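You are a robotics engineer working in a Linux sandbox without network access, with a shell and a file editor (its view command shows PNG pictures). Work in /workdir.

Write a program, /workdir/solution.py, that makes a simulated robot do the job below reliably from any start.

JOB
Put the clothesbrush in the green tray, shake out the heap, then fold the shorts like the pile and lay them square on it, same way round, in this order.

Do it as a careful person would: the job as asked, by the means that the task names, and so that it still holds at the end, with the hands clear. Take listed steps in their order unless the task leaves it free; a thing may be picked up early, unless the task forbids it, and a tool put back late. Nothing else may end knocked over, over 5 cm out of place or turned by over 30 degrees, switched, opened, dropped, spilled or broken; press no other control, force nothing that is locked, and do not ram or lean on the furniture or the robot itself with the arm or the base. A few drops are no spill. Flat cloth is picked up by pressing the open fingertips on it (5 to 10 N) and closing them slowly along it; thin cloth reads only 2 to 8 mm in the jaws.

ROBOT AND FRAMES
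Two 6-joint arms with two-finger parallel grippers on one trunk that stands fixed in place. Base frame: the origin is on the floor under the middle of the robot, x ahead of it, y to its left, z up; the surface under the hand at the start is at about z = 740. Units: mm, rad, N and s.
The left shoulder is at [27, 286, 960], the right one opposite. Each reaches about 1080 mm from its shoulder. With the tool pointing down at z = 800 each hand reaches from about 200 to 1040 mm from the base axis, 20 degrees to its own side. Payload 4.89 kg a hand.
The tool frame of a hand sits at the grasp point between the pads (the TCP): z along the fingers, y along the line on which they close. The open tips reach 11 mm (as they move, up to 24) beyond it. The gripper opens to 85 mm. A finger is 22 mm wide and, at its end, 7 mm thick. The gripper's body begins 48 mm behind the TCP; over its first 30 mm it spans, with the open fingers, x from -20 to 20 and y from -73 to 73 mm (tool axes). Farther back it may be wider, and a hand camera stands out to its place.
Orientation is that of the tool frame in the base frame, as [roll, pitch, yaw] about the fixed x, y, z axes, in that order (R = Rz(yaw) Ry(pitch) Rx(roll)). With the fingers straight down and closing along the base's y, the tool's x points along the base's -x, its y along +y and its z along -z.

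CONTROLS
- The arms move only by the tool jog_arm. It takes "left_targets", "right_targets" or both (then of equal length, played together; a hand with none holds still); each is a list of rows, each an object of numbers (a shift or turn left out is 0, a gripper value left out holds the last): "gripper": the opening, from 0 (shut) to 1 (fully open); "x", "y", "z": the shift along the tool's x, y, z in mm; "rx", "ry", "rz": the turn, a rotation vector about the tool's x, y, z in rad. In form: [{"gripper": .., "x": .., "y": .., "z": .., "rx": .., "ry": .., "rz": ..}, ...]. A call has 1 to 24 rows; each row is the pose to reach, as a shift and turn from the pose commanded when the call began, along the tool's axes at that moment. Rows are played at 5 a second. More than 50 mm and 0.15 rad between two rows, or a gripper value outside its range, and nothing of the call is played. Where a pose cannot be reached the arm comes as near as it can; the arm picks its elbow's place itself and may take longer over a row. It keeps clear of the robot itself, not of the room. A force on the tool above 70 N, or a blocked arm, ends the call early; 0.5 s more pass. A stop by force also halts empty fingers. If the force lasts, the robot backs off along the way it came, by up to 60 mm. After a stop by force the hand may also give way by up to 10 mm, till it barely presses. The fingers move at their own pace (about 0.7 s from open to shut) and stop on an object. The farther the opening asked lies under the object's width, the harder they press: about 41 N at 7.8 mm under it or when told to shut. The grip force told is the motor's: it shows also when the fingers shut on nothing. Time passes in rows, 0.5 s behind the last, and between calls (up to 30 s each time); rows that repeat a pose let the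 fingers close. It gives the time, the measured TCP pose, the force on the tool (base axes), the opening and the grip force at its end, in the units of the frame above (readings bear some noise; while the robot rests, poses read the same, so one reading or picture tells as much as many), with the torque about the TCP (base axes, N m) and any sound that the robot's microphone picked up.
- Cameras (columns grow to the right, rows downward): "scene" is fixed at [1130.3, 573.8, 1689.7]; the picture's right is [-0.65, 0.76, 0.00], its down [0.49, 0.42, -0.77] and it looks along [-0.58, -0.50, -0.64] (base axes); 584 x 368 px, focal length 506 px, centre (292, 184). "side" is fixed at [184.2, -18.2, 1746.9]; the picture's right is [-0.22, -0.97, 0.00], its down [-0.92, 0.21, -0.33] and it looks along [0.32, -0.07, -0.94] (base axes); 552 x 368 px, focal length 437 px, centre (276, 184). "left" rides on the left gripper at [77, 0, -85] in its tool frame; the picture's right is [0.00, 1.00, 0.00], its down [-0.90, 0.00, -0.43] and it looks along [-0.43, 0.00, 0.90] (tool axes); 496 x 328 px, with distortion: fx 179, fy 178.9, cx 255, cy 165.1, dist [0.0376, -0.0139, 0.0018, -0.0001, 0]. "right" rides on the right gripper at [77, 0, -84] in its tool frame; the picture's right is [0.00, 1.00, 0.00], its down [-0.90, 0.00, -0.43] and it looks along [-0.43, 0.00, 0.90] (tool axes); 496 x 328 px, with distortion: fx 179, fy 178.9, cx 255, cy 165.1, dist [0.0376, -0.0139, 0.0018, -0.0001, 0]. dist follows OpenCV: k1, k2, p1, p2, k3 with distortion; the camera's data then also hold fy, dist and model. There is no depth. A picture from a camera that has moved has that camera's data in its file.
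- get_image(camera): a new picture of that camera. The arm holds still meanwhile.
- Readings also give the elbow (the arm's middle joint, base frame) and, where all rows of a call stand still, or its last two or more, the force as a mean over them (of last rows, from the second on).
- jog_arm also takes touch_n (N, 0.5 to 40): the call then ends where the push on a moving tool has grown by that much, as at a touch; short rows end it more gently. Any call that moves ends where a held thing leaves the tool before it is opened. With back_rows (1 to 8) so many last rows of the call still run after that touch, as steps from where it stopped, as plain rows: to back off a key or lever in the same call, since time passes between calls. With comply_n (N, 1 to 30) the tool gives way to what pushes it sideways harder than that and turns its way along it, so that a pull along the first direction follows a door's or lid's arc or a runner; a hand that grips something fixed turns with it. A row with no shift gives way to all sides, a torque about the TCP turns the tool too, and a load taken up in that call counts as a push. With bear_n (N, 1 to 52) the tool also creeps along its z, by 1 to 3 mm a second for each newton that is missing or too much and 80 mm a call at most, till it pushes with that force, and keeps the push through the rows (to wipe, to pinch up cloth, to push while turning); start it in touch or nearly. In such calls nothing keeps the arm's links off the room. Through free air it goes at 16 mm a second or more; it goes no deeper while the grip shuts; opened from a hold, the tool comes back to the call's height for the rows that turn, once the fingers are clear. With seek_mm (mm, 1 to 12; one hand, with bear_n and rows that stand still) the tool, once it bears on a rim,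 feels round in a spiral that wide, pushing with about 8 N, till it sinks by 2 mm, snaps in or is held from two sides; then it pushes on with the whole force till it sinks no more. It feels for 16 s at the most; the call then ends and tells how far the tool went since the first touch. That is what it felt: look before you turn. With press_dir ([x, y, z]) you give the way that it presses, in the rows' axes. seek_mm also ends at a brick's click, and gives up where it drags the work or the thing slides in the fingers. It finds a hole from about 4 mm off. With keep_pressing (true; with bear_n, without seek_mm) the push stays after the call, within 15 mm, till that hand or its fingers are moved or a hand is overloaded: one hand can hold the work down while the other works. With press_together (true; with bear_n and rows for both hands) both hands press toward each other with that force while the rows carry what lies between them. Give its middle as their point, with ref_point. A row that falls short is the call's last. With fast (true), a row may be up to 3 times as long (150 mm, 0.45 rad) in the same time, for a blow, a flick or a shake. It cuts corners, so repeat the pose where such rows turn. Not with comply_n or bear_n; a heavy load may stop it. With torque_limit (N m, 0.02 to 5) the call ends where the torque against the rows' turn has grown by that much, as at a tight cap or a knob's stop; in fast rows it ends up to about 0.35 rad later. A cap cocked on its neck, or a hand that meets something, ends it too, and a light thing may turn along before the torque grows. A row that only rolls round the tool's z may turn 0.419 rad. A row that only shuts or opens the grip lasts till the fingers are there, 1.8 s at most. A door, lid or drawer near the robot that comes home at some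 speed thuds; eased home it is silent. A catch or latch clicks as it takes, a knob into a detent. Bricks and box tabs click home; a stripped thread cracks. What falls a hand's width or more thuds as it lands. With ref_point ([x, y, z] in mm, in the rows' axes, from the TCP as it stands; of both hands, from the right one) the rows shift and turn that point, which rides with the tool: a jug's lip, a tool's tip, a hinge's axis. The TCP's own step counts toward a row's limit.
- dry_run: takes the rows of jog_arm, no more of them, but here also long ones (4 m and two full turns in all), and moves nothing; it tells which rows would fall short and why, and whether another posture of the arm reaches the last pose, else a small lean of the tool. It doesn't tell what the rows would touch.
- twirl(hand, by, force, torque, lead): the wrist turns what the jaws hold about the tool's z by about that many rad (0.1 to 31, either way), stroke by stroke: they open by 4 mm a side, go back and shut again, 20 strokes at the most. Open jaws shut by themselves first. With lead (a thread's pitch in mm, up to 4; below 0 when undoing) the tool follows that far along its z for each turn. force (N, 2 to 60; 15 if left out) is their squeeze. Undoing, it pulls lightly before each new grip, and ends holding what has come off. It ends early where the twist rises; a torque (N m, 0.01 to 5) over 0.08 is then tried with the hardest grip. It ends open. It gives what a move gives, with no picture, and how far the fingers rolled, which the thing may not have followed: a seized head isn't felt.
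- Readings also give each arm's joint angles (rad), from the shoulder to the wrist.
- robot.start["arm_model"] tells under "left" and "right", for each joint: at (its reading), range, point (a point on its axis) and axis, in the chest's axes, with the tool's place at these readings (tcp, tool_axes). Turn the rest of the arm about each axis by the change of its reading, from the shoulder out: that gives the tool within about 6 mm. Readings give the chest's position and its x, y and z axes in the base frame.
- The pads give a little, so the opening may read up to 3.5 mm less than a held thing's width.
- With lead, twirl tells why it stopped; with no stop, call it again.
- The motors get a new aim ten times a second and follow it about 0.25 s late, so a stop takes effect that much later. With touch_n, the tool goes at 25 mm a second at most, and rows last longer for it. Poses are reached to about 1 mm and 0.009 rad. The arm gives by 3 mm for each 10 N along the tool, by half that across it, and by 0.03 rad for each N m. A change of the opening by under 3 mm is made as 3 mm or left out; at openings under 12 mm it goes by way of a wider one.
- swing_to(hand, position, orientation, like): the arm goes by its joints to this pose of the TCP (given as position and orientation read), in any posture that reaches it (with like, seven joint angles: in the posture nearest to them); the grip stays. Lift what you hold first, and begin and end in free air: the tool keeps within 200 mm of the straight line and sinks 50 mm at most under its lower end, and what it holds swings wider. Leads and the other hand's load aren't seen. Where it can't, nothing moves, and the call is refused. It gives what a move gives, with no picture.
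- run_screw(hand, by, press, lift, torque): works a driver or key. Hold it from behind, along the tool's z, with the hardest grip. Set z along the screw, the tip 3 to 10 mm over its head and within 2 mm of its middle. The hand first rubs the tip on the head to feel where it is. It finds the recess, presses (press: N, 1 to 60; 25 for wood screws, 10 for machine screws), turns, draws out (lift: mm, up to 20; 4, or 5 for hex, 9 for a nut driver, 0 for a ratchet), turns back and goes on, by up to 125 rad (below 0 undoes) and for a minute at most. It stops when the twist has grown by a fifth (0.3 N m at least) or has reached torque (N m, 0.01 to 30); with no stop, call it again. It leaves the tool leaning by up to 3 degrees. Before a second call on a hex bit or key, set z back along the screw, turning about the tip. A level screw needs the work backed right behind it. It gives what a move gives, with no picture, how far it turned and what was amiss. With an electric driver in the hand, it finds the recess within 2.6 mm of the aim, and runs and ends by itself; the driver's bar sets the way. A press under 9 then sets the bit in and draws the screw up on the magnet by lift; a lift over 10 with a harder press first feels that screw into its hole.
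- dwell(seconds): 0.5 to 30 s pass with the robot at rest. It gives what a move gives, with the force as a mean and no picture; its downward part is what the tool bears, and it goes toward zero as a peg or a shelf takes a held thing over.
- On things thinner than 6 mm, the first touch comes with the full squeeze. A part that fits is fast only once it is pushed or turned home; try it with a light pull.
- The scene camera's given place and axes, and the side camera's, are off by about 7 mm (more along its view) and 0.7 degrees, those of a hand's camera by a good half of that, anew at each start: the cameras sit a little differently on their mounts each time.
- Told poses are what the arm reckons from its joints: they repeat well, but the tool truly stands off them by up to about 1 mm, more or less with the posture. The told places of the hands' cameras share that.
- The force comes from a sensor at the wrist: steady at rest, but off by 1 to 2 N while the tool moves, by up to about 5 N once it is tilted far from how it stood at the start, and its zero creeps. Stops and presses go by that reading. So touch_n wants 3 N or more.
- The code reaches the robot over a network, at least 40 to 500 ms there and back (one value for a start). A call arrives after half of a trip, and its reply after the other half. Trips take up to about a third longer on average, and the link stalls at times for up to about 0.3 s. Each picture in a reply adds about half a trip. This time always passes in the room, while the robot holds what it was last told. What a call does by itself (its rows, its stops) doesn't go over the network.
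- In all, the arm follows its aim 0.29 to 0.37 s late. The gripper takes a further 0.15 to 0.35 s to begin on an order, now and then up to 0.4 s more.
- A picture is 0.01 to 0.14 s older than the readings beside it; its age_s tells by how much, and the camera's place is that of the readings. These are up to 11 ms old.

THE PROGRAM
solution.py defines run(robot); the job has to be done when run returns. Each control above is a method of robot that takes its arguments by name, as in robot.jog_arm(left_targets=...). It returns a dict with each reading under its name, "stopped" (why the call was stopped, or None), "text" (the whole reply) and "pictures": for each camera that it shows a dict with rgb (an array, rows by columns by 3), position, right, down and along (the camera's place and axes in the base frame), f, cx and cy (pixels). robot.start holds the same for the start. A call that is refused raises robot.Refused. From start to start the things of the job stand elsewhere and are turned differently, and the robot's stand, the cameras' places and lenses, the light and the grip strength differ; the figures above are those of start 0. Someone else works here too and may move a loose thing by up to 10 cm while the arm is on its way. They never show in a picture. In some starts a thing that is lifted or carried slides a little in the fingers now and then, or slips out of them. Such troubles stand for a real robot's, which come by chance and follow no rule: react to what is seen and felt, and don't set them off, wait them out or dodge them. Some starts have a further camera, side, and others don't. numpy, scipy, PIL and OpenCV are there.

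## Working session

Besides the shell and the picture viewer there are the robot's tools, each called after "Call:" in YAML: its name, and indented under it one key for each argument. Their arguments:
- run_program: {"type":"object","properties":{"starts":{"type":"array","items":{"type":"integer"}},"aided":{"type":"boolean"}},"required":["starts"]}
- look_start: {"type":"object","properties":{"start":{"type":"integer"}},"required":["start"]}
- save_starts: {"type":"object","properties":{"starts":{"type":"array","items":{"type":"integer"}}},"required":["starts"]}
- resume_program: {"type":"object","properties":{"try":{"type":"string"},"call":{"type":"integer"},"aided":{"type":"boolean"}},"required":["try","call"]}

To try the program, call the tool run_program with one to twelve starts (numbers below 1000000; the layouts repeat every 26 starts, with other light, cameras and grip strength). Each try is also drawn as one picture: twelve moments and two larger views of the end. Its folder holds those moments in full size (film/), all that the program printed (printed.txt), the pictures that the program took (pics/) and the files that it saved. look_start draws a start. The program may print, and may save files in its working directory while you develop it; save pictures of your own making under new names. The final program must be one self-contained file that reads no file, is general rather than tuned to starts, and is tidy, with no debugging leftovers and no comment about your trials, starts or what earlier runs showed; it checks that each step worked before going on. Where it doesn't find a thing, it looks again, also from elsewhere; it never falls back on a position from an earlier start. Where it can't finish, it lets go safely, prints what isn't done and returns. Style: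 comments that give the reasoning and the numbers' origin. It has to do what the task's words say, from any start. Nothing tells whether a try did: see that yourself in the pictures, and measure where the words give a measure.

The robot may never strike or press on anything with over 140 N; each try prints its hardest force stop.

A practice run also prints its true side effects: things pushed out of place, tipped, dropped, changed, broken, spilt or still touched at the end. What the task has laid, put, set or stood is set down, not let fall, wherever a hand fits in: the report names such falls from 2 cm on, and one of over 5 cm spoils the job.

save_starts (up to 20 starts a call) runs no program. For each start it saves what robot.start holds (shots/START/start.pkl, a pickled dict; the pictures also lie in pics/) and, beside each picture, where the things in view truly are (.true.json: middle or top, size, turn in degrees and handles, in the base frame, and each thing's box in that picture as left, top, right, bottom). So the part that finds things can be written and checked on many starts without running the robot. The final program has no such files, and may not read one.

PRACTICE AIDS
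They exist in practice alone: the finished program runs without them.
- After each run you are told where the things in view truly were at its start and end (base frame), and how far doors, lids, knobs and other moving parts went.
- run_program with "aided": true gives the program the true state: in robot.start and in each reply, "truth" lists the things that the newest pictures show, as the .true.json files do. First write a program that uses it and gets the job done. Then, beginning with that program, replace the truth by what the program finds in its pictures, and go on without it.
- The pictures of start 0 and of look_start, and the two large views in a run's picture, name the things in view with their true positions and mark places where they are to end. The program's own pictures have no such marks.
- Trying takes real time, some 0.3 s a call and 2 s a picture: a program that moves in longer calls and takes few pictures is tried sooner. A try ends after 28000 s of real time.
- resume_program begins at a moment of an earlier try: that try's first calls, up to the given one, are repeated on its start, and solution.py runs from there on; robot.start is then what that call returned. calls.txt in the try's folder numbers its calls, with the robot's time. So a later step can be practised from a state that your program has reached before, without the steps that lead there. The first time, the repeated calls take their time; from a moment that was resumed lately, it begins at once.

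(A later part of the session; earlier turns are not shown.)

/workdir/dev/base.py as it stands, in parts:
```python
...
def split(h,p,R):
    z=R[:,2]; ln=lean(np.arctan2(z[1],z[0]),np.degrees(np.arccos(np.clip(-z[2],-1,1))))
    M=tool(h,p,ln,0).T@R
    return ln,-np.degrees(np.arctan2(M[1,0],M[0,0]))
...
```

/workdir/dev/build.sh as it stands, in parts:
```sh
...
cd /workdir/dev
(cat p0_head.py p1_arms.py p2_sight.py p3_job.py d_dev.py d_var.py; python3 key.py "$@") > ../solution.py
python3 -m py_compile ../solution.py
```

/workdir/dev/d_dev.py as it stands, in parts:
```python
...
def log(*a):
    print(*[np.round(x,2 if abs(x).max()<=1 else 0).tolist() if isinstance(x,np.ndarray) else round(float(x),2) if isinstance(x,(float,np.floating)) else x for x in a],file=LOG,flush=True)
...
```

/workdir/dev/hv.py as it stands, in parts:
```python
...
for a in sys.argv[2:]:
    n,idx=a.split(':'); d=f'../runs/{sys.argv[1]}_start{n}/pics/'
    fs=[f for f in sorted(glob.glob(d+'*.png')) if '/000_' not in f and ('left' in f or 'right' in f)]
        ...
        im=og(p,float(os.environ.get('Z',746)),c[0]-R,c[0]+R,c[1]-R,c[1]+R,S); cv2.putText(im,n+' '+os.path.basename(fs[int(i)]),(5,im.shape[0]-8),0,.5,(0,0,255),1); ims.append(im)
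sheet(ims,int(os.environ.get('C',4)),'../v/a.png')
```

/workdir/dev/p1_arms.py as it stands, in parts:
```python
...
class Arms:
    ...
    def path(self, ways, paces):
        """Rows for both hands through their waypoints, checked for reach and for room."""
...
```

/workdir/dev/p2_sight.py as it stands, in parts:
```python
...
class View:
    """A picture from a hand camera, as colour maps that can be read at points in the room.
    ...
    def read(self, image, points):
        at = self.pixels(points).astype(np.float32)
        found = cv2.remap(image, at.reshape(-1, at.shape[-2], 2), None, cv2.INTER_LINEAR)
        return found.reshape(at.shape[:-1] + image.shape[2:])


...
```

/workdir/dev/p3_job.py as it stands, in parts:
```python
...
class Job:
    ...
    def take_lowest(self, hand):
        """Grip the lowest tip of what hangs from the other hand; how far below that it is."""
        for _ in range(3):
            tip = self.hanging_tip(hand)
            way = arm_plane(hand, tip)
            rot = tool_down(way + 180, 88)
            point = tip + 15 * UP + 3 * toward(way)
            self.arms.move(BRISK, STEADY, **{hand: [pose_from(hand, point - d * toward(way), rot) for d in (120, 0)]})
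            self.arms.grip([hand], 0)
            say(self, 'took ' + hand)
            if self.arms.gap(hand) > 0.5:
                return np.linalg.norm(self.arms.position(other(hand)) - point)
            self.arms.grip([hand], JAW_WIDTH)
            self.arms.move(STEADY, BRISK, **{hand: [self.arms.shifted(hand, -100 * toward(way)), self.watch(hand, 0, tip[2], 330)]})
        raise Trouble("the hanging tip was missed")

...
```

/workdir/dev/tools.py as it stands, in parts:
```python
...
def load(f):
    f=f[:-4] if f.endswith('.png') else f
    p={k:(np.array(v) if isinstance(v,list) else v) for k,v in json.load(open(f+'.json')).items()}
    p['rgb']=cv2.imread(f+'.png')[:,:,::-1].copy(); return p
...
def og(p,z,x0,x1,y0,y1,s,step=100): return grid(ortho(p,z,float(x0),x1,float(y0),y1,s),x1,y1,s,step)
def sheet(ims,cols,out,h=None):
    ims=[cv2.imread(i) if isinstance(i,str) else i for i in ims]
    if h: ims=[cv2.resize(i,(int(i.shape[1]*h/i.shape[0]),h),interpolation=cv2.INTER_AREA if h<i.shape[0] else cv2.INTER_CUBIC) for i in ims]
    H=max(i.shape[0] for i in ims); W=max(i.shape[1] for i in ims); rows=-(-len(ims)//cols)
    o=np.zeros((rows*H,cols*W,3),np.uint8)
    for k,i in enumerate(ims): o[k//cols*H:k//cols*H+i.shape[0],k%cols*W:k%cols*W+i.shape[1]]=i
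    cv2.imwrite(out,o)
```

Call:
run_program:
  starts: [0,2,3,5,7,8,9,11,14,17,20,22]
  aided: true

```text
start 0: the program ran to its end; ended at 328 s after 160 calls; force stops 0; side effects: none; picture: runs/012_start0/film.png
truly, at the start (base frame, mm): clothesbrush middle [715.0, -83.0, 757.0], turned 73.0 degrees; brush tray top [411.0, -414.0, 744.0], turned 93.0 degrees; blue work shorts middle [562.0, 197.0, 773.0], its own corners (two of the hem, then the upper outer ends) [[514.0, 176.0, 742.0], [627.0, 167.0, 741.0], [616.0, 162.0, 769.0], [571.0, 134.0, 742.0]], the middle of its top edge [655.0, 209.0, 788.0], 21% lying open; folded blue shorts middle [481.0, -135.0, 773.0], turned 90.0 degrees; folded blue shorts middle [490.0, -133.0, 757.0], turned 88.0 degrees; plywood board middle [478.0, -140.0, 744.0], turned 89.0 degrees; green tray middle [411.0, -414.0, 751.0], turned 93.0 degrees
truly, at the end (base frame, mm): clothesbrush middle [407.0, -402.0, 761.0], turned -1.0 degrees; brush tray top [411.0, -410.0, 744.0], turned 93.0 degrees; blue work shorts middle [491.0, -146.0, 796.0], its own corners (two of the hem, then the upper outer ends) [[459.0, -138.0, 793.0], [402.0, -322.0, 741.0], [360.0, -81.0, 815.0], [396.0, -135.0, 798.0]], the middle of its top edge [470.0, -181.0, 814.0], 32% lying open; folded blue shorts middle [482.0, -135.0, 773.0], turned 90.0 degrees; folded blue shorts middle [490.0, -133.0, 757.0], turned 88.0 degrees; plywood board middle [478.0, -140.0, 744.0], turned 89.0 degrees

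start 2: the program ran to its end; ended at 243 s after 117 calls; force stops 0; side effects: work shorts is still touched; picture: runs/012_start2/film.png
truly, at the start (base frame, mm): clothesbrush middle [863.0, -130.0, 757.0], turned 89.0 degrees; brush tray top [617.0, -463.0, 744.0], turned 87.0 degrees; blue work shorts middle [712.0, 147.0, 773.0], its own corners (two of the hem, then the upper outer ends) [[664.0, 126.0, 742.0], [777.0, 117.0, 741.0], [766.0, 112.0, 769.0], [721.0, 84.0, 742.0]], the middle of its top edge [805.0, 159.0, 788.0], 21% lying open; folded blue shorts middle [641.0, -182.0, 773.0], turned 88.0 degrees; folded blue shorts middle [649.0, -184.0, 757.0], turned 85.0 degrees; green tray middle [617.0, -463.0, 751.0], turned 87.0 degrees; plywood board middle [637.0, -187.0, 744.0], turned 86.0 degrees
truly, at the end (base frame, mm): clothesbrush middle [612.0, -458.0, 761.0], turned -3.0 degrees; brush tray top [617.0, -463.0, 744.0], turned 87.0 degrees; blue work shorts middle [620.0, -279.0, 1120.0], its own corners (two of the hem, then the upper outer ends) [[721.0, -260.0, 835.0], [630.0, -412.0, 991.0], [634.0, -231.0, 1328.0], [639.0, -286.0, 1179.0]], the middle of its top edge [607.0, -301.0, 1284.0], 12% lying open

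start 3: the program ran to its end; ended at 254 s after 139 calls; force stops 0; side effects: none; picture: runs/012_start3/film.png
truly, at the start (base frame, mm): clothesbrush middle [713.0, -106.0, 757.0], turned 91.0 degrees; brush tray top [412.0, -363.0, 744.0], turned 81.0 degrees; blue work shorts middle [562.0, 247.0, 773.0], its own corners (two of the hem, then the upper outer ends) [[514.0, 226.0, 742.0], [627.0, 217.0, 741.0], [616.0, 212.0, 769.0], [571.0, 184.0, 742.0]], the middle of its top edge [655.0, 259.0, 788.0], 21% lying open; folded blue shorts middle [490.0, -93.0, 773.0], turned 88.0 degrees; folded blue shorts middle [499.0, -94.0, 757.0], turned 86.0 degrees; plywood board middle [486.0, -98.0, 744.0], turned 87.0 degrees; green tray middle [412.0, -363.0, 751.0], turned 81.0 degrees
truly, at the end (base frame, mm): clothesbrush middle [408.0, -365.0, 761.0], turned -10.0 degrees; brush tray top [412.0, -363.0, 744.0], turned 81.0 degrees; blue work shorts middle [488.0, -192.0, 789.0], its own corners (two of the hem, then the upper outer ends) [[422.0, -41.0, 787.0], [571.0, -264.0, 762.0], [403.0, -228.0, 786.0], [416.0, -114.0, 797.0]], the middle of its top edge [415.0, -195.0, 811.0], 31% lying open; folded blue shorts middle [491.0, -93.0, 773.0], turned 88.0 degrees; folded blue shorts middle [499.0, -94.0, 757.0], turned 86.0 degrees; plywood board middle [486.0, -98.0, 744.0], turned 87.0 degrees

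start 5: the program ran to its end; ended at 14 s after 8 calls; force stops 0; side effects: clothesbrush was let fall 4 cm into its place; picture: runs/012_start5/film.png
truly, at the start (base frame, mm): clothesbrush middle [812.0, -51.0, 757.0], turned 104.0 degrees; brush tray top [593.0, -349.0, 744.0], turned 85.0 degrees; blue work shorts middle [659.0, 211.0, 773.0], its own corners (two of the hem, then the upper outer ends) [[650.0, 158.0, 741.0], [767.0, 163.0, 741.0], [781.0, 272.0, 743.0], [632.0, 299.0, 743.0]], the middle of its top edge [737.0, 227.0, 741.0], 18% lying open; green tray middle [593.0, -349.0, 751.0], turned 85.0 degrees; folded blue shorts middle [589.0, -93.0, 773.0], turned 94.0 degrees; folded blue shorts middle [596.0, -93.0, 757.0], turned 91.0 degrees; plywood board middle [585.0, -99.0, 744.0], turned 93.0 degrees
truly, at the end (base frame, mm): clothesbrush middle [883.0, -33.0, 757.0], turned 103.0 degrees; brush tray top [593.0, -349.0, 744.0], turned 85.0 degrees; blue work shorts middle [659.0, 211.0, 773.0], its own corners (two of the hem, then the upper outer ends) [[650.0, 158.0, 741.0], [767.0, 163.0, 741.0], [781.0, 272.0, 743.0], [632.0, 299.0, 743.0]], the middle of its top edge [737.0, 227.0, 741.0], 18% lying open; folded blue shorts middle [589.0, -93.0, 773.0], turned 94.0 degrees; folded blue shorts middle [596.0, -93.0, 757.0], turned 91.0 degrees; plywood board middle [585.0, -99.0, 744.0], turned 93.0 degrees; green tray middle [593.0, -349.0, 751.0], turned 85.0 degrees

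start 7: the program ran to its end; ended at 43 s after 17 calls; force stops 0; side effects: work shorts is still touched; picture: runs/012_start7/film.png
truly, at the start (base frame, mm): clothesbrush middle [857.0, 26.0, 757.0], turned 89.0 degrees; brush tray top [609.0, -279.0, 744.0], turned 86.0 degrees; blue work shorts middle [709.0, 361.0, 773.0], its own corners (two of the hem, then the upper outer ends) [[700.0, 308.0, 741.0], [817.0, 313.0, 741.0], [831.0, 422.0, 743.0], [682.0, 449.0, 743.0]], the middle of its top edge [787.0, 377.0, 741.0], 18% lying open; folded blue shorts middle [648.0, 12.0, 773.0], turned 90.0 degrees; folded blue shorts middle [656.0, 13.0, 757.0], turned 87.0 degrees; plywood board middle [644.0, 6.0, 744.0], turned 89.0 degrees; green tray middle [609.0, -279.0, 751.0], turned 86.0 degrees
truly, at the end (base frame, mm): clothesbrush middle [608.0, -287.0, 761.0], turned -4.0 degrees; brush tray top [609.0, -280.0, 744.0], turned 86.0 degrees; blue work shorts middle [762.0, 5.0, 1519.0], its own corners (two of the hem, then the upper outer ends) [[725.0, 26.0, 1312.0], [697.0, -34.0, 1389.0], [800.0, -71.0, 1441.0], [845.0, 15.0, 1392.0]], the middle of its top edge [799.0, -48.0, 1471.0], 12% lying open; folded blue shorts middle [648.0, 12.0, 773.0], turned 90.0 degrees; folded blue shorts middle [656.0, 13.0, 757.0], turned 87.0 degrees; plywood board middle [644.0, 6.0, 744.0], turned 89.0 degrees; green tray middle [609.0, -280.0, 751.0], turned 86.0 degrees

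start 8: the program ran to its end; ended at 45 s after 17 calls; force stops 0; side effects: work shorts is still touched; picture: runs/012_start8/film.png
truly, at the start (base frame, mm): clothesbrush middle [716.0, 100.0, 757.0], turned 78.0 degrees; brush tray top [441.0, -223.0, 744.0], turned 74.0 degrees; blue work shorts middle [562.0, 348.0, 773.0], its own corners (two of the hem, then the upper outer ends) [[514.0, 326.0, 742.0], [627.0, 317.0, 741.0], [616.0, 312.0, 769.0], [570.0, 285.0, 742.0]], the middle of its top edge [655.0, 359.0, 788.0], 21% lying open; folded blue shorts middle [473.0, 55.0, 773.0], turned 91.0 degrees; folded blue shorts middle [481.0, 57.0, 757.0], turned 89.0 degrees; plywood board middle [469.0, 49.0, 744.0], turned 90.0 degrees; green tray middle [441.0, -223.0, 751.0], turned 74.0 degrees
truly, at the end (base frame, mm): clothesbrush middle [435.0, -215.0, 761.0], turned -22.0 degrees; brush tray top [441.0, -223.0, 744.0], turned 74.0 degrees; blue work shorts middle [767.0, -23.0, 1402.0], its own corners (two of the hem, then the upper outer ends) [[789.0, 51.0, 1423.0], [801.0, 38.0, 1091.0], [756.0, -97.0, 1233.0], [727.0, 54.0, 1538.0]], the middle of its top edge [689.0, -43.0, 1403.0], 11% lying open; folded blue shorts middle [473.0, 55.0, 773.0], turned 91.0 degrees; folded blue shorts middle [481.0, 57.0, 757.0], turned 89.0 degrees; plywood board middle [469.0, 49.0, 744.0], turned 90.0 degrees; green tray middle [441.0, -223.0, 751.0], turned 74.0 degrees

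start 9: the program ran to its end; ended at 39 s after 17 calls; force stops 0; side effects: none; picture: runs/012_start9/film.png
truly, at the start (base frame, mm): clothesbrush middle [863.0, 7.0, 757.0], turned 87.0 degrees; brush tray top [633.0, -327.0, 744.0], turned 115.0 degrees; blue work shorts middle [697.0, 399.0, 740.0], its own corners (two of the hem, then the upper outer ends) [[892.0, 174.0, 742.0], [897.0, 188.0, 748.0], [450.0, 397.0, 752.0], [449.0, 393.0, 745.0]], the middle of its top edge [490.0, 537.0, 666.0], 49% lying open; green tray middle [633.0, -327.0, 751.0], turned 115.0 degrees; folded blue shorts middle [647.0, -42.0, 773.0], turned 91.0 degrees; folded blue shorts middle [655.0, -40.0, 757.0], turned 89.0 degrees; plywood board middle [643.0, -48.0, 744.0], turned 90.0 degrees
truly, at the end (base frame, mm): clothesbrush middle [626.0, -329.0, 761.0], turned 25.0 degrees; brush tray top [633.0, -327.0, 744.0], turned 115.0 degrees; blue work shorts middle [697.0, 399.0, 740.0], its own corners (two of the hem, then the upper outer ends) [[891.0, 175.0, 742.0], [892.0, 191.0, 750.0], [451.0, 397.0, 752.0], [449.0, 393.0, 745.0]], the middle of its top edge [490.0, 537.0, 667.0], 49% lying open; folded blue shorts middle [647.0, -42.0, 773.0], turned 91.0 degrees; folded blue shorts middle [655.0, -40.0, 757.0], turned 89.0 degrees; plywood board middle [643.0, -48.0, 744.0], turned 90.0 degrees; green tray middle [633.0, -327.0, 751.0], turned 115.0 degrees

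start 11: the program ran to its end; ended at 168 s after 81 calls; force stops 0; side effects: work shorts is still touched; picture: runs/012_start11/film.png
truly, at the start (base frame, mm): clothesbrush middle [780.0, -10.0, 757.0], turned 115.0 degrees; brush tray top [517.0, -404.0, 744.0], turned 76.0 degrees; blue work shorts middle [594.0, 352.0, 743.0], its own corners (two of the hem, then the upper outer ends) [[866.0, 230.0, 742.0], [864.0, 240.0, 748.0], [371.0, 246.0, 751.0], [372.0, 242.0, 745.0]], the middle of its top edge [328.0, 436.0, 741.0], 50% lying open; folded blue shorts middle [545.0, -103.0, 773.0], turned 95.0 degrees; folded blue shorts middle [552.0, -104.0, 757.0], turned 92.0 degrees; green tray middle [517.0, -404.0, 751.0], turned 76.0 degrees; plywood board middle [542.0, -108.0, 744.0], turned 94.0 degrees
truly, at the end (base frame, mm): clothesbrush middle [519.0, -406.0, 761.0], turned 165.0 degrees; brush tray top [517.0, -404.0, 744.0], turned 76.0 degrees; blue work shorts middle [618.0, 174.0, 755.0], its own corners (two of the hem, then the upper outer ends) [[437.0, -17.0, 786.0], [337.0, 266.0, 749.0], [820.0, 214.0, 742.0], [791.0, 157.0, 752.0]], the middle of its top edge [832.0, 123.0, 754.0], 44% lying open; folded blue shorts middle [545.0, -103.0, 773.0], turned 95.0 degrees; plywood board middle [542.0, -108.0, 744.0], turned 94.0 degrees; folded blue shorts middle [552.0, -104.0, 757.0], turned 92.0 degrees

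start 14: the program ran to its end; ended at 317 s after 210 calls; force stops 0; side effects: work shorts is still touched; picture: runs/012_start14/film.png
truly, at the start (base frame, mm): clothesbrush middle [712.0, -119.0, 757.0], turned 95.0 degrees; brush tray top [447.0, -485.0, 744.0], turned 76.0 degrees; blue work shorts middle [577.0, 159.0, 773.0], its own corners (two of the hem, then the upper outer ends) [[586.0, 211.0, 741.0], [469.0, 206.0, 741.0], [455.0, 98.0, 743.0], [604.0, 71.0, 743.0]], the middle of its top edge [499.0, 143.0, 741.0], 18% lying open; folded blue shorts middle [493.0, -197.0, 773.0], turned 87.0 degrees; folded blue shorts middle [502.0, -200.0, 757.0], turned 84.0 degrees; plywood board middle [489.0, -203.0, 744.0], turned 86.0 degrees; green tray middle [447.0, -485.0, 751.0], turned 76.0 degrees
truly, at the end (base frame, mm): clothesbrush middle [447.0, -476.0, 761.0], turned -15.0 degrees; brush tray top [448.0, -483.0, 744.0], turned 76.0 degrees; blue work shorts middle [220.0, -249.0, 774.0], its own corners (two of the hem, then the upper outer ends) [[135.0, -300.0, 551.0], [235.0, -268.0, 531.0], [270.0, -213.0, 865.0], [275.0, -239.0, 931.0]], the middle of its top edge [212.0, -293.0, 939.0], 10% lying open; folded blue shorts middle [493.0, -197.0, 773.0], turned 87.0 degrees; folded blue shorts middle [502.0, -200.0, 757.0], turned 84.0 degrees; plywood board middle [489.0, -203.0, 744.0], turned 86.0 degrees; green tray middle [448.0, -483.0, 751.0], turned 76.0 degrees

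start 17: the program ran to its end; ended at 192 s after 104 calls; force stops 0; side effects: work shorts is still touched; picture: runs/012_start17/film.png
truly, at the start (base frame, mm): clothesbrush middle [861.0, 15.0, 757.0], turned 68.0 degrees; brush tray top [629.0, -305.0, 744.0], turned 90.0 degrees; blue work shorts middle [712.0, 297.0, 773.0], its own corners (two of the hem, then the upper outer ends) [[664.0, 276.0, 742.0], [777.0, 267.0, 741.0], [766.0, 262.0, 769.0], [721.0, 234.0, 742.0]], the middle of its top edge [805.0, 309.0, 788.0], 21% lying open; folded blue shorts middle [626.0, -61.0, 773.0], turned 92.0 degrees; folded blue shorts middle [634.0, -59.0, 757.0], turned 90.0 degrees; plywood board middle [622.0, -66.0, 744.0], turned 91.0 degrees; green tray middle [629.0, -305.0, 751.0], turned 90.0 degrees
truly, at the end (base frame, mm): clothesbrush middle [626.0, -307.0, 761.0], turned 0.0 degrees; brush tray top [629.0, -305.0, 744.0], turned 90.0 degrees; blue work shorts middle [750.0, 21.0, 1398.0], its own corners (two of the hem, then the upper outer ends) [[729.0, 111.0, 1028.0], [722.0, -34.0, 1639.0], [754.0, -44.0, 1666.0], [696.0, -33.0, 1299.0]], the middle of its top edge [700.0, -33.0, 1483.0], 11% lying open; folded blue shorts middle [626.0, -61.0, 773.0], turned 92.0 degrees; folded blue shorts middle [634.0, -59.0, 757.0], turned 90.0 degrees; plywood board middle [622.0, -66.0, 744.0], turned 91.0 degrees

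start 20: the program ran to its end; ended at 40 s after 17 calls; force stops 0; side effects: work shorts is still touched; picture: runs/012_start20/film.png
truly, at the start (base frame, mm): clothesbrush middle [858.0, -106.0, 757.0], turned 95.0 degrees; brush tray top [638.0, -457.0, 744.0], turned 127.0 degrees; blue work shorts middle [709.0, 211.0, 773.0], its own corners (two of the hem, then the upper outer ends) [[700.0, 158.0, 741.0], [817.0, 163.0, 741.0], [831.0, 272.0, 743.0], [682.0, 299.0, 743.0]], the middle of its top edge [787.0, 227.0, 741.0], 18% lying open; folded blue shorts middle [641.0, -118.0, 773.0], turned 89.0 degrees; folded blue shorts middle [650.0, -118.0, 757.0], turned 87.0 degrees; plywood board middle [637.0, -123.0, 744.0], turned 88.0 degrees; green tray middle [638.0, -457.0, 751.0], turned 127.0 degrees
truly, at the end (base frame, mm): clothesbrush middle [630.0, -447.0, 761.0], turned 38.0 degrees; brush tray top [636.0, -454.0, 744.0], turned 127.0 degrees; blue work shorts middle [764.0, 10.0, 1520.0], its own corners (two of the hem, then the upper outer ends) [[730.0, 50.0, 1332.0], [690.0, 14.0, 1425.0], [782.0, -32.0, 1431.0], [865.0, 58.0, 1376.0]], the middle of its top edge [792.0, -35.0, 1439.0], 12% lying open; folded blue shorts middle [641.0, -118.0, 773.0], turned 89.0 degrees; folded blue shorts middle [650.0, -118.0, 757.0], turned 87.0 degrees; plywood board middle [637.0, -123.0, 744.0], turned 88.0 degrees

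start 22: the program ran to its end; ended at 147 s after 94 calls; force stops 0; side effects: work shorts is still touched; picture: runs/012_start22/film.png
truly, at the start (base frame, mm): clothesbrush middle [768.0, -105.0, 757.0], turned 90.0 degrees; brush tray top [539.0, -402.0, 744.0], turned 72.0 degrees; blue work shorts middle [612.0, 197.0, 773.0], its own corners (two of the hem, then the upper outer ends) [[564.0, 176.0, 742.0], [677.0, 167.0, 741.0], [666.0, 162.0, 769.0], [621.0, 134.0, 742.0]], the middle of its top edge [705.0, 209.0, 788.0], 21% lying open; folded blue shorts middle [547.0, -120.0, 773.0], turned 85.0 degrees; folded blue shorts middle [554.0, -126.0, 757.0], turned 82.0 degrees; green tray middle [539.0, -402.0, 751.0], turned 72.0 degrees; plywood board middle [542.0, -125.0, 744.0], turned 84.0 degrees
truly, at the end (base frame, mm): clothesbrush middle [541.0, -404.0, 761.0], turned -18.0 degrees; brush tray top [539.0, -402.0, 744.0], turned 72.0 degrees; blue work shorts middle [646.0, -115.0, 955.0], its own corners (two of the hem, then the upper outer ends) [[715.0, 51.0, 746.0], [661.0, -184.0, 1323.0], [618.0, -176.0, 879.0], [633.0, 14.0, 782.0]], the middle of its top edge [666.0, -154.0, 803.0], 15% lying open
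```

```bash
cd /workdir; cat > dev/lg.sh <<'E'
#!/bin/bash
# lg.sh RUN pattern starts...
r=$1; p=$2; shift; shift
for s in "$@"; do echo "== $s"; grep -E "$p" /workdir/runs/${r}_start$s/log.txt | sed -e 's/\.0\b//g' -e "s/[(),']//g" -e 's/  */ /g' -e 's/ wall=[0-9]*//' -E -e 's/\] \[[-0-9. ]*\] ([0-9.]+)/] \1/g' | cut -c1-170; done
E
dev/lg.sh 012 'pinched|settle|tip|took|span|Trouble|Error|Slipped' 0 | head -50; dev/lg.sh 012 'Trouble|Error|Slipped' 2 3 5 7 8 9 11 14 17 20 22
```

```text
== 0
heap tip [425 87 752] [0.72 0.69 0]
pinched left t=35 l [457 118 775] 6.7 r [380 -469 1180] 85.1
 settle 44.8 [720 11 1168] true 1 [806 4 1105]
 settle 47 [720 13 1126] true 1 [808 2 1106]
 settle 49.1 [720 15 1162] true 1 [808 1 1105]
 settle 51.1 [720 10 1165] true 1 [807 3 1105]
 settle 53.3 [720 10 1132] true 1 [808 2 1105]
 settle 55.4 [720 15 1162] true 1 [807 2 1105]
 settle 57.5 [720 9 1219] true 1 [807 2 1105]
 settle 59.6 [720 14 1150] true 1 [807 2 1105]
 tip 65.5 [723 -16 1210] true 1 [808 0 1105]
took right t=74 l [721 -1 1656] 5.6 r [726 -15 1224] 4.8
span 431.17
 settle 83.6 [667 -49 1168] true 0 [816 -22 1098]
 settle 85.7 [717 -3 1195] true 0 [801 44 1098]
 settle 87.9 [687 -30 1156] true 0 [797 33 1095]
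 settle 90 [721 1 1198] true 0 [799 36 1096]
 settle 92.1 [717 -3 1198] true 0 [796 35 1096]
 settle 94.2 [719 -1 1201] true 0 [805 4 1095]
 settle 96.3 [722 2 1201] true 0 [798 35 1096]
 tip 101.8 [793 79 1174] true 0 [801 28 1096]
took left t=112 l [796 78 1189] 6.7 r [719 0 1660] 4.8
span 483.77
 settle 124.9 [719 -69 1090] true 1 [749 -30 1022]
 settle 127 [720 10 1048] true 1 [758 -23 1021]
 settle 129.2 [720 11 1054] true 1 [756 -24 1021]
 settle 131.3 [720 7 1054] true 1 [755 -23 1021]
 tip 135.7 [739 8 1051] true 1 [758 -24 1021]
took right t=143 l [720 0 1660] 3.5 r [742 10 1065] 1.9
span 594.61
 settle 155.8 [769 45 1012] true 0 [817 35 997]
 settle 157.9 [756 34 1009] true 0 [807 13 995]
 settle 160 [754 31 1021] true 0 [802 37 995]
 settle 162.1 [769 45 1009] true 0 [803 46 995]
 settle 164.2 [755 33 1009] true 0 [804 15 995]
 settle 166.3 [768 44 1009] true 0 [808 43 996]
 settle 168.4 [760 37 1009] true 0 [801 31 995]
 settle 170.5 [766 43 1012] true 0 [807 36 996]
 tip 176.5 [794 22 1009] true 0 [804 35 995]
took left t=187 l [797 21 1025] 1.9 r [720 0 1661] 1.9
span 641.67
pinched left t=218 l [701 212 769] 6.1 r [689 -76 773] 50.4
pinched right t=223 l [701 212 769] 6.1 r [689 -75 770] 6.1
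pinched left t=258 l [696 -79 767] 4.8 r [379 -469 1179] 85.1
pinched right t=286 l [726 426 949] 85.1 r [656 83 768] 5.6
pinched left t=296 l [732 255 774] 12.8 r [656 84 774] 2.9
== 2
 raise Troublef"the {hand} hand cannot reach {pose[:3].round}"
<run_path>.Trouble: the left hand cannot reach [ 928. -201. 981.]
== 3
== 5
 raise Slippedstopped
<run_path>.Slipped: stopped in row 4 right hand: the held thing left the tool; the commanded pose is now the measured one
== 7
 raise Trouble"nothing is seen to hang from the hand"
<run_path>.Trouble: nothing is seen to hang from the hand
== 8
 raise Trouble"nothing is seen to hang from the hand"
<run_path>.Trouble: nothing is seen to hang from the hand
== 9
 raise Trouble"nothing is seen to hang from the hand"
<run_path>.Trouble: nothing is seen to hang from the hand
== 11
 raise Troublef"the arms would meet near {bodies[0][-1 :3].round} {bodies[1][-1 :3].round}"
<run_path>.Trouble: the arms would meet near [777. 214. 804.] [773. 172. 809.]
== 14
 raise Troublef"the {h} hand fell short of {rows[h][part[-1]][0].round}"
<run_path>.Trouble: the left hand fell short of [ 783. -215. 981.]
== 17
 raise Trouble"the hems corners were not found"
<run_path>.Trouble: the hems corners were not found
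== 20
 raise Trouble"nothing is seen to hang from the hand"
<run_path>.Trouble: nothing is seen to hang from the hand
== 22
 raise Slippedstopped
<run_path>.Slipped: stopped in row 5 left hand: the held thing left the tool; the commanded pose is now the measured one
```

```bash
cd /workdir/dev; cat tools.py | head -40; cat > mv.py <<'E'
import sys,os,glob
from tools import *
exec(open('p0_head.py').read()+open('p1_arms.py').read()+open('p2_sight.py').read())
# mv.py RUN start:call,call ... raw picture beside its cloth map
ims=[]
for a in sys.argv[2:]:
    n,idx=a.split(':'); d=f'../runs/{sys.argv[1]}_start{n}/pics/'
    fs=[f for f in sorted(glob.glob(d+'*.png')) if '/000_' not in f and ('left' in f or 'right' in f)]
    for i in idx.split(','):
        f=fs[int(i)]; h='left' if 'left' in f else 'right'
        w=View(load([g for g in fs if h in g][0])).wood
        p=load(f); v=View(p,None,w); im=np.uint8(255*(p['rgb'][...,::-1]/255.)**float(os.environ.get('G',.7)))
        m=cv2.cvtColor(np.uint8(v.maps['cloth']*255),cv2.COLOR_GRAY2BGR)
        if p['down'][2]>.3: im,m=im[::-1,::-1].copy(),m[::-1,::-1].copy()
        cv2.putText(im,n+' '+os.path.basename(f),(5,320),0,.5,(0,0,255),1)
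        ims+=[im]+([m] if not os.environ.get('RAW') else [])
sheet(ims,int(os.environ.get('C',4)),'../v/a.png')
E
python3 mv.py 012 0:5,13,25 7:4 8:4 20:4
```

```text
import json, numpy as np, cv2, glob, os
from sheet2 import ortho
def load(f):
    f=f[:-4] if f.endswith('.png') else f
    p={k:(np.array(v) if isinstance(v,list) else v) for k,v in json.load(open(f+'.json')).items()}
    p['rgb']=cv2.imread(f+'.png')[:,:,::-1].copy(); return p
def grid(im,x1,y1,s,step=100):
    im=im.copy()
    for x in range(int(x1//step*step),int(x1-im.shape[0]*s),-step):
        r=int((x1-x)/s); cv2.line(im,(0,r),(8,r),(0,255,255),1); cv2.putText(im,str(x),(10,r+4),0,.4,(0,255,255))
        for y in range(int(y1//step*step),int(y1-im.shape[1]*s),-step):
            cv2.circle(im,(int((y1-y)/s),r),1,(0,255,255),-1)
    for y in range(int(y1//step*step),int(y1-im.shape[1]*s),-step):
        c=int((y1-y)/s); cv2.putText(im,str(y),(c-12,12),0,.4,(0,255,255))
    return im
def og(p,z,x0,x1,y0,y1,s,step=100): return grid(ortho(p,z,float(x0),x1,float(y0),y1,s),x1,y1,s,step)
def sheet(ims,cols,out,h=None):
    ims=[cv2.imread(i) if isinstance(i,str) else i for i in ims]
    if h: ims=[cv2.resize(i,(int(i.shape[1]*h/i.shape[0]),h),interpolation=cv2.INTER_AREA if h<i.shape[0] else cv2.INTER_CUBIC) for i in ims]
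    H=max(i.shape[0] for i in ims); W=max(i.shape[1] for i in ims); rows=-(-len(ims)//cols)
    o=np.zeros((rows*H,cols*W,3),np.uint8)
    for k,i in enumerate(ims): o[k//cols*H:k//cols*H+i.shape[0],k%cols*W:k%cols*W+i.shape[1]]=i
    cv2.imwrite(out,o)
```

View /workdir/v/a.png

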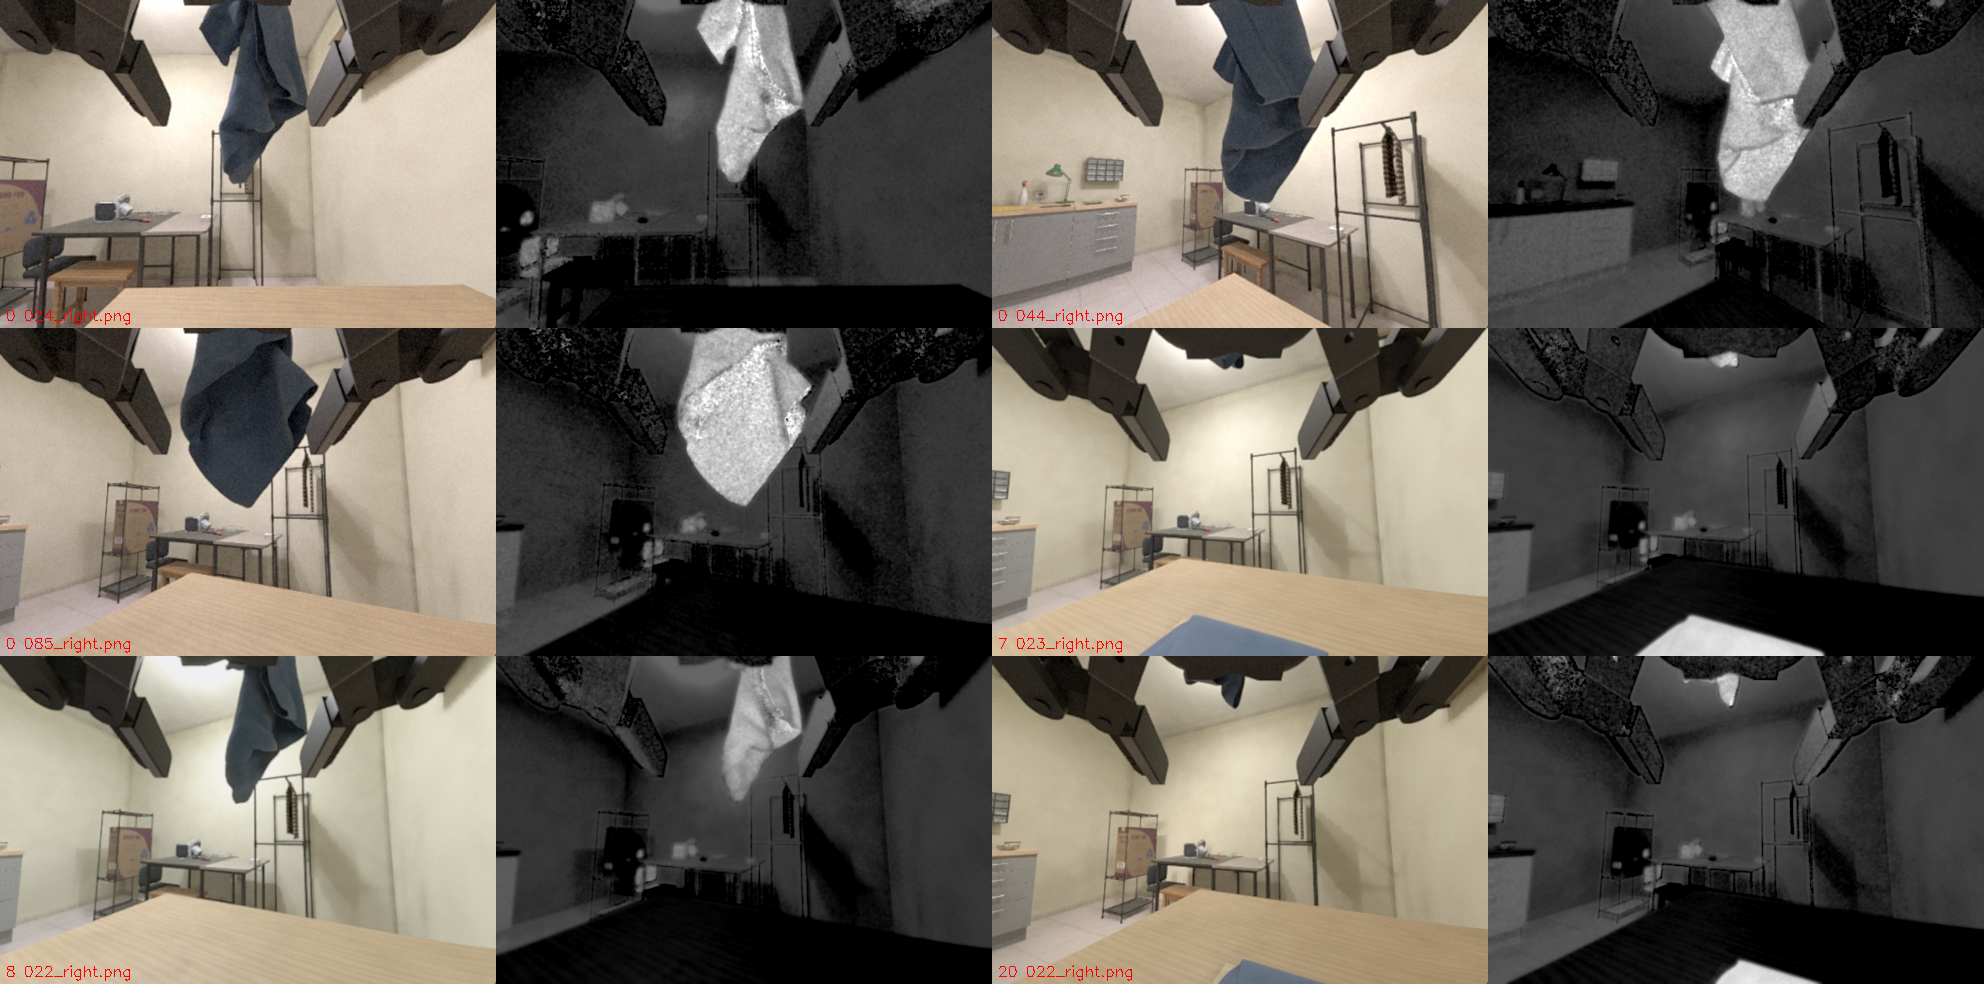

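```bash
cd /workdir; dev/lg.sh 012 '^  tip|took|span|hem hold|waist|TRUE.*open|pinched|stretched|band|laid' 3 11 | cut -c1-150
```

```text
== 3
 TRUE [[514 226 742] [627 217 741] [616 212 769] [571 184 742] [655 259 788]] open 0.21 top 849
pinched left t=31 l [458 164 774] 6 r [381 -471 1179] 84.8
 tip 44.6 [731 -8 1153] true 1 [772 59 1111]
 TRUE [[759 58 1429] [772 59 1111] [780 -84 1249] [700 36 1518] [699 -83 1418]] open 0.11 top 1676
took right t=52 l [724 2 1656] 4.7 r [733 -8 1168] 3.1
span 488.66
 tip 68.7 [658 37 1087] true 0 [784 -51 1031]
 TRUE [[784 -51 1031] [735 -39 1638] [855 96 1354] [665 47 1080] [754 70 1217]] open 0.11 top 1691
took left t=76 l [661 36 1101] 2.1 r [720 0 1660] 3.1
span 562.69
 tip 94 [750 -17 1021] true 1 [754 -26 1016]
 TRUE [[748 57 1230] [754 -26 1016] [688 -119 1326] [721 -12 1678] [722 -69 1496]] open 0.12 top 1680
took right t=102 l [720 0 1660] 2.1 r [754 -17 1036] 2.3
span 624.84
 tip 127.6 [628 6 1009] true 0 [631 -34 979]
 TRUE [[631 -34 979] [750 7 1673] [749 -7 1192] [759 -36 1001] [723 53 1110]] open 0.12 top 1675
took left t=134 l [631 5 1025] 2.9 r [721 0 1661] 2.3
span 643.19
hem hold t=141 l [604 376 1341] 2.9 r [599 -174 1340] 2.3
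 TRUE [[589 396 1285] [599 -172 1308] [585 22 922] [623 376 1029] [625 206 965]] open 0.16 top 1390
waist [700 349 744] 401.8
 TRUE [[401 380 743] [404 -159 786] [654 16 743] [687 343 743] [704 201 741]] open 0.64 top 833
pinched left t=163 l [667 316 768] 7.3 r [679 -23 774] 54.9
pinched right t=172 l [667 316 768] 7.3 r [679 -21 766] 4.7
stretched 176 t=177 l [503 287 1329] 6.5 r [500 -81 1330] 4.4
waist hold t=180 l [502 288 1329] 6.5 r [499 -81 1330] 4.4
 TRUE [[261 279 952] [367 -139 1008] [519 -26 1237] [514 270 1295] [531 164 1282]] open 0.4 top 1339
waist [795 240 744] 321.81
 TRUE [[321 301 762] [422 -116 793] [691 -27 742] [756 269 741] [741 161 742]] open 0.75 top 805
pinched left t=199 l [749 -42 772] 7.3 r [379 -470 1178] 85.3
band [-27 191] [36 34] was [-0 161]
 TRUE [[-475 174 762] [-197 -184 793] [-62 88 768] [-38 184 741] [-35 65 741]] open 0.6 top 809
pinched right t=217 l [725 427 948] 85.3 r [782 152 776] 10.9
pinched left t=225 l [733 240 769] 5.7 r [782 150 781] 9.9
stretched 59 t=232 l [435 -89 1311] 5.7 r [428 -220 1311] 9.6
band hold t=236 l [436 -88 1311] 5.7 r [428 -219 1312] 9.6
 TRUE [[457 -41 862] [446 -238 977] [410 -228 1256] [445 -109 1272] [448 -194 1256]] open 0.12 top 1323
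hem laid t=242 l [773 -113 981] 5.2 r [769 -229 982] 9.1
 TRUE [[-63 110 796] [94 -104 763] [274 -66 923] [300 35 940] [311 -38 920]] open 0.41 top 994
waist laid t=246 l [385 -92 823] 4.7 r [378 -211 826] 9.1
 TRUE [[-65 113 786] [94 -103 763] [-75 -75 785] [-65 38 799] [-58 -43 801]] open 0.29 top 853
 TRUE [[-65 55 787] [94 -161 762] [-76 -133 786] [-68 -19 797] [-65 -100 811]] open 0.31 top 848
 TRUE [[-65 55 787] [94 -161 762] [-76 -133 786] [-68 -19 797] [-65 -100 811]] open 0.31 top 848
== 11
 TRUE [[866 230 742] [864 240 748] [371 246 751] [372 242 745] [328 436 741]] open 0.5 top 753
pinched left t=28 l [803 261 768] 1.9 r [381 -472 1180] 85.3
 tip 46.1 [701 -45 994] true 0 [692 -48 976]
 TRUE [[692 -48 976] [756 -10 1613] [672 111 1277] [856 -17 1028] [796 85 1179]] open 0.13 top 1675
took right t=52 l [725 0 1657] 1.9 r [704 -44 1009] 1.1
span 650.11
 tip 65.5 [664 50 964] true 1 [688 70 949]
 TRUE [[720 25 1620] [688 70 949] [751 -64 979] [814 32 1184] [769 107 1072]] open 0.14 top 1656
took left t=72 l [667 50 979] 1.9 r [719 0 1661] 1.1
span 685.47
hem hold t=79 l [639 376 1339] 1.9 r [633 -174 1339] 1.1
 TRUE [[641 -154 1277] [637 395 1312] [537 327 899] [514 -44 873] [558 149 867]] open 0.27 top 1354
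waist [837 321 744] 371.98
 TRUE [[486 -160 792] [418 396 751] [853 332 742] [879 -60 745] [876 138 746]] open 0.75 top 813
pinched left t=102 l [821 283 768] 6.8 r [838 -12 775] 50.5
pinched right t=105 l [822 282 768] 6.8 r [838 -10 768] 7.3
stretched 147 t=110 l [537 259 1328] 4.9 r [535 -50 1328] 3.5
waist hold t=113 l [537 258 1328] 4.9 r [535 -51 1328] 3.5
 TRUE [[435 -66 882] [425 290 873] [556 209 1312] [564 -12 1336] [576 128 1305]] open 0.27 top 1347
waist [823 249 744] 287
 TRUE [[360 -35 743] [337 266 749] [820 214 742] [819 -48 742] [824 117 750]] open 0.65 top 795
pinched left t=136 l [776 -5 768] 6.5 r [380 -470 1181] 85.3
band [-1 142] [12 24] was [0 144]
 TRUE [[-374 -148 784] [-486 132 749] [-2 109 742] [-50 56 762] [19 22 755]] open 0.45 top 803
pinched right t=160 l [770 400 947] 84.8 r [797 165 773] 7.3
pinched left t=168 l [784 213 773] 6.8 r [796 163 778] 3.5
 job.stackwaist corners job.look_at"left" waist.at-160 80 TABLE_Z 520
```

```bash
cd /workdir/dev; cat > ov.py <<'E'
import sys,os,glob
from tools import *
# ov.py RUN start[:i,j] ... ortho of hand pictures that look down on the table after the hem lay
ims=[]; S=float(os.environ.get('S',1.8)); R=float(os.environ.get('R',350))
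for a in sys.argv[2:]:
    n=a.split(':')[0]; d=f'../runs/{sys.argv[1]}_start{n}/pics/'
    fs=[f for f in sorted(glob.glob(d+'*.png')) if '/000_' not in f and ('left' in f or 'right' in f)]
    ps=[(f,load(f)) for f in fs]; ps=[x for x in ps if x[1]['along'][2]<-.6]
    if ':' in a: ps=[ps[int(i)] for i in a.split(':')[1].split(',') if int(i)<len(ps)]
    else: ps=ps[int(os.environ.get('F',4)):]
    for f,p in ps:
        a=p['along']-.3*p['down']; c=p['position']+a*(745-p['position'][2])/a[2]
        im=og(p,float(os.environ.get('Z',746)),c[0]-R,c[0]+R,c[1]-R,c[1]+R,S); cv2.putText(im,n+' '+os.path.basename(f),(5,im.shape[0]-8),0,.5,(0,0,255),1); ims.append(im)
sheet(ims,int(os.environ.get('C',4)),'../v/a.png')
E
python3 ov.py 012 0:4,5,6,7 3:4,5,6,7 11:4,5,6 14:4 
```

```text
(no output)
```

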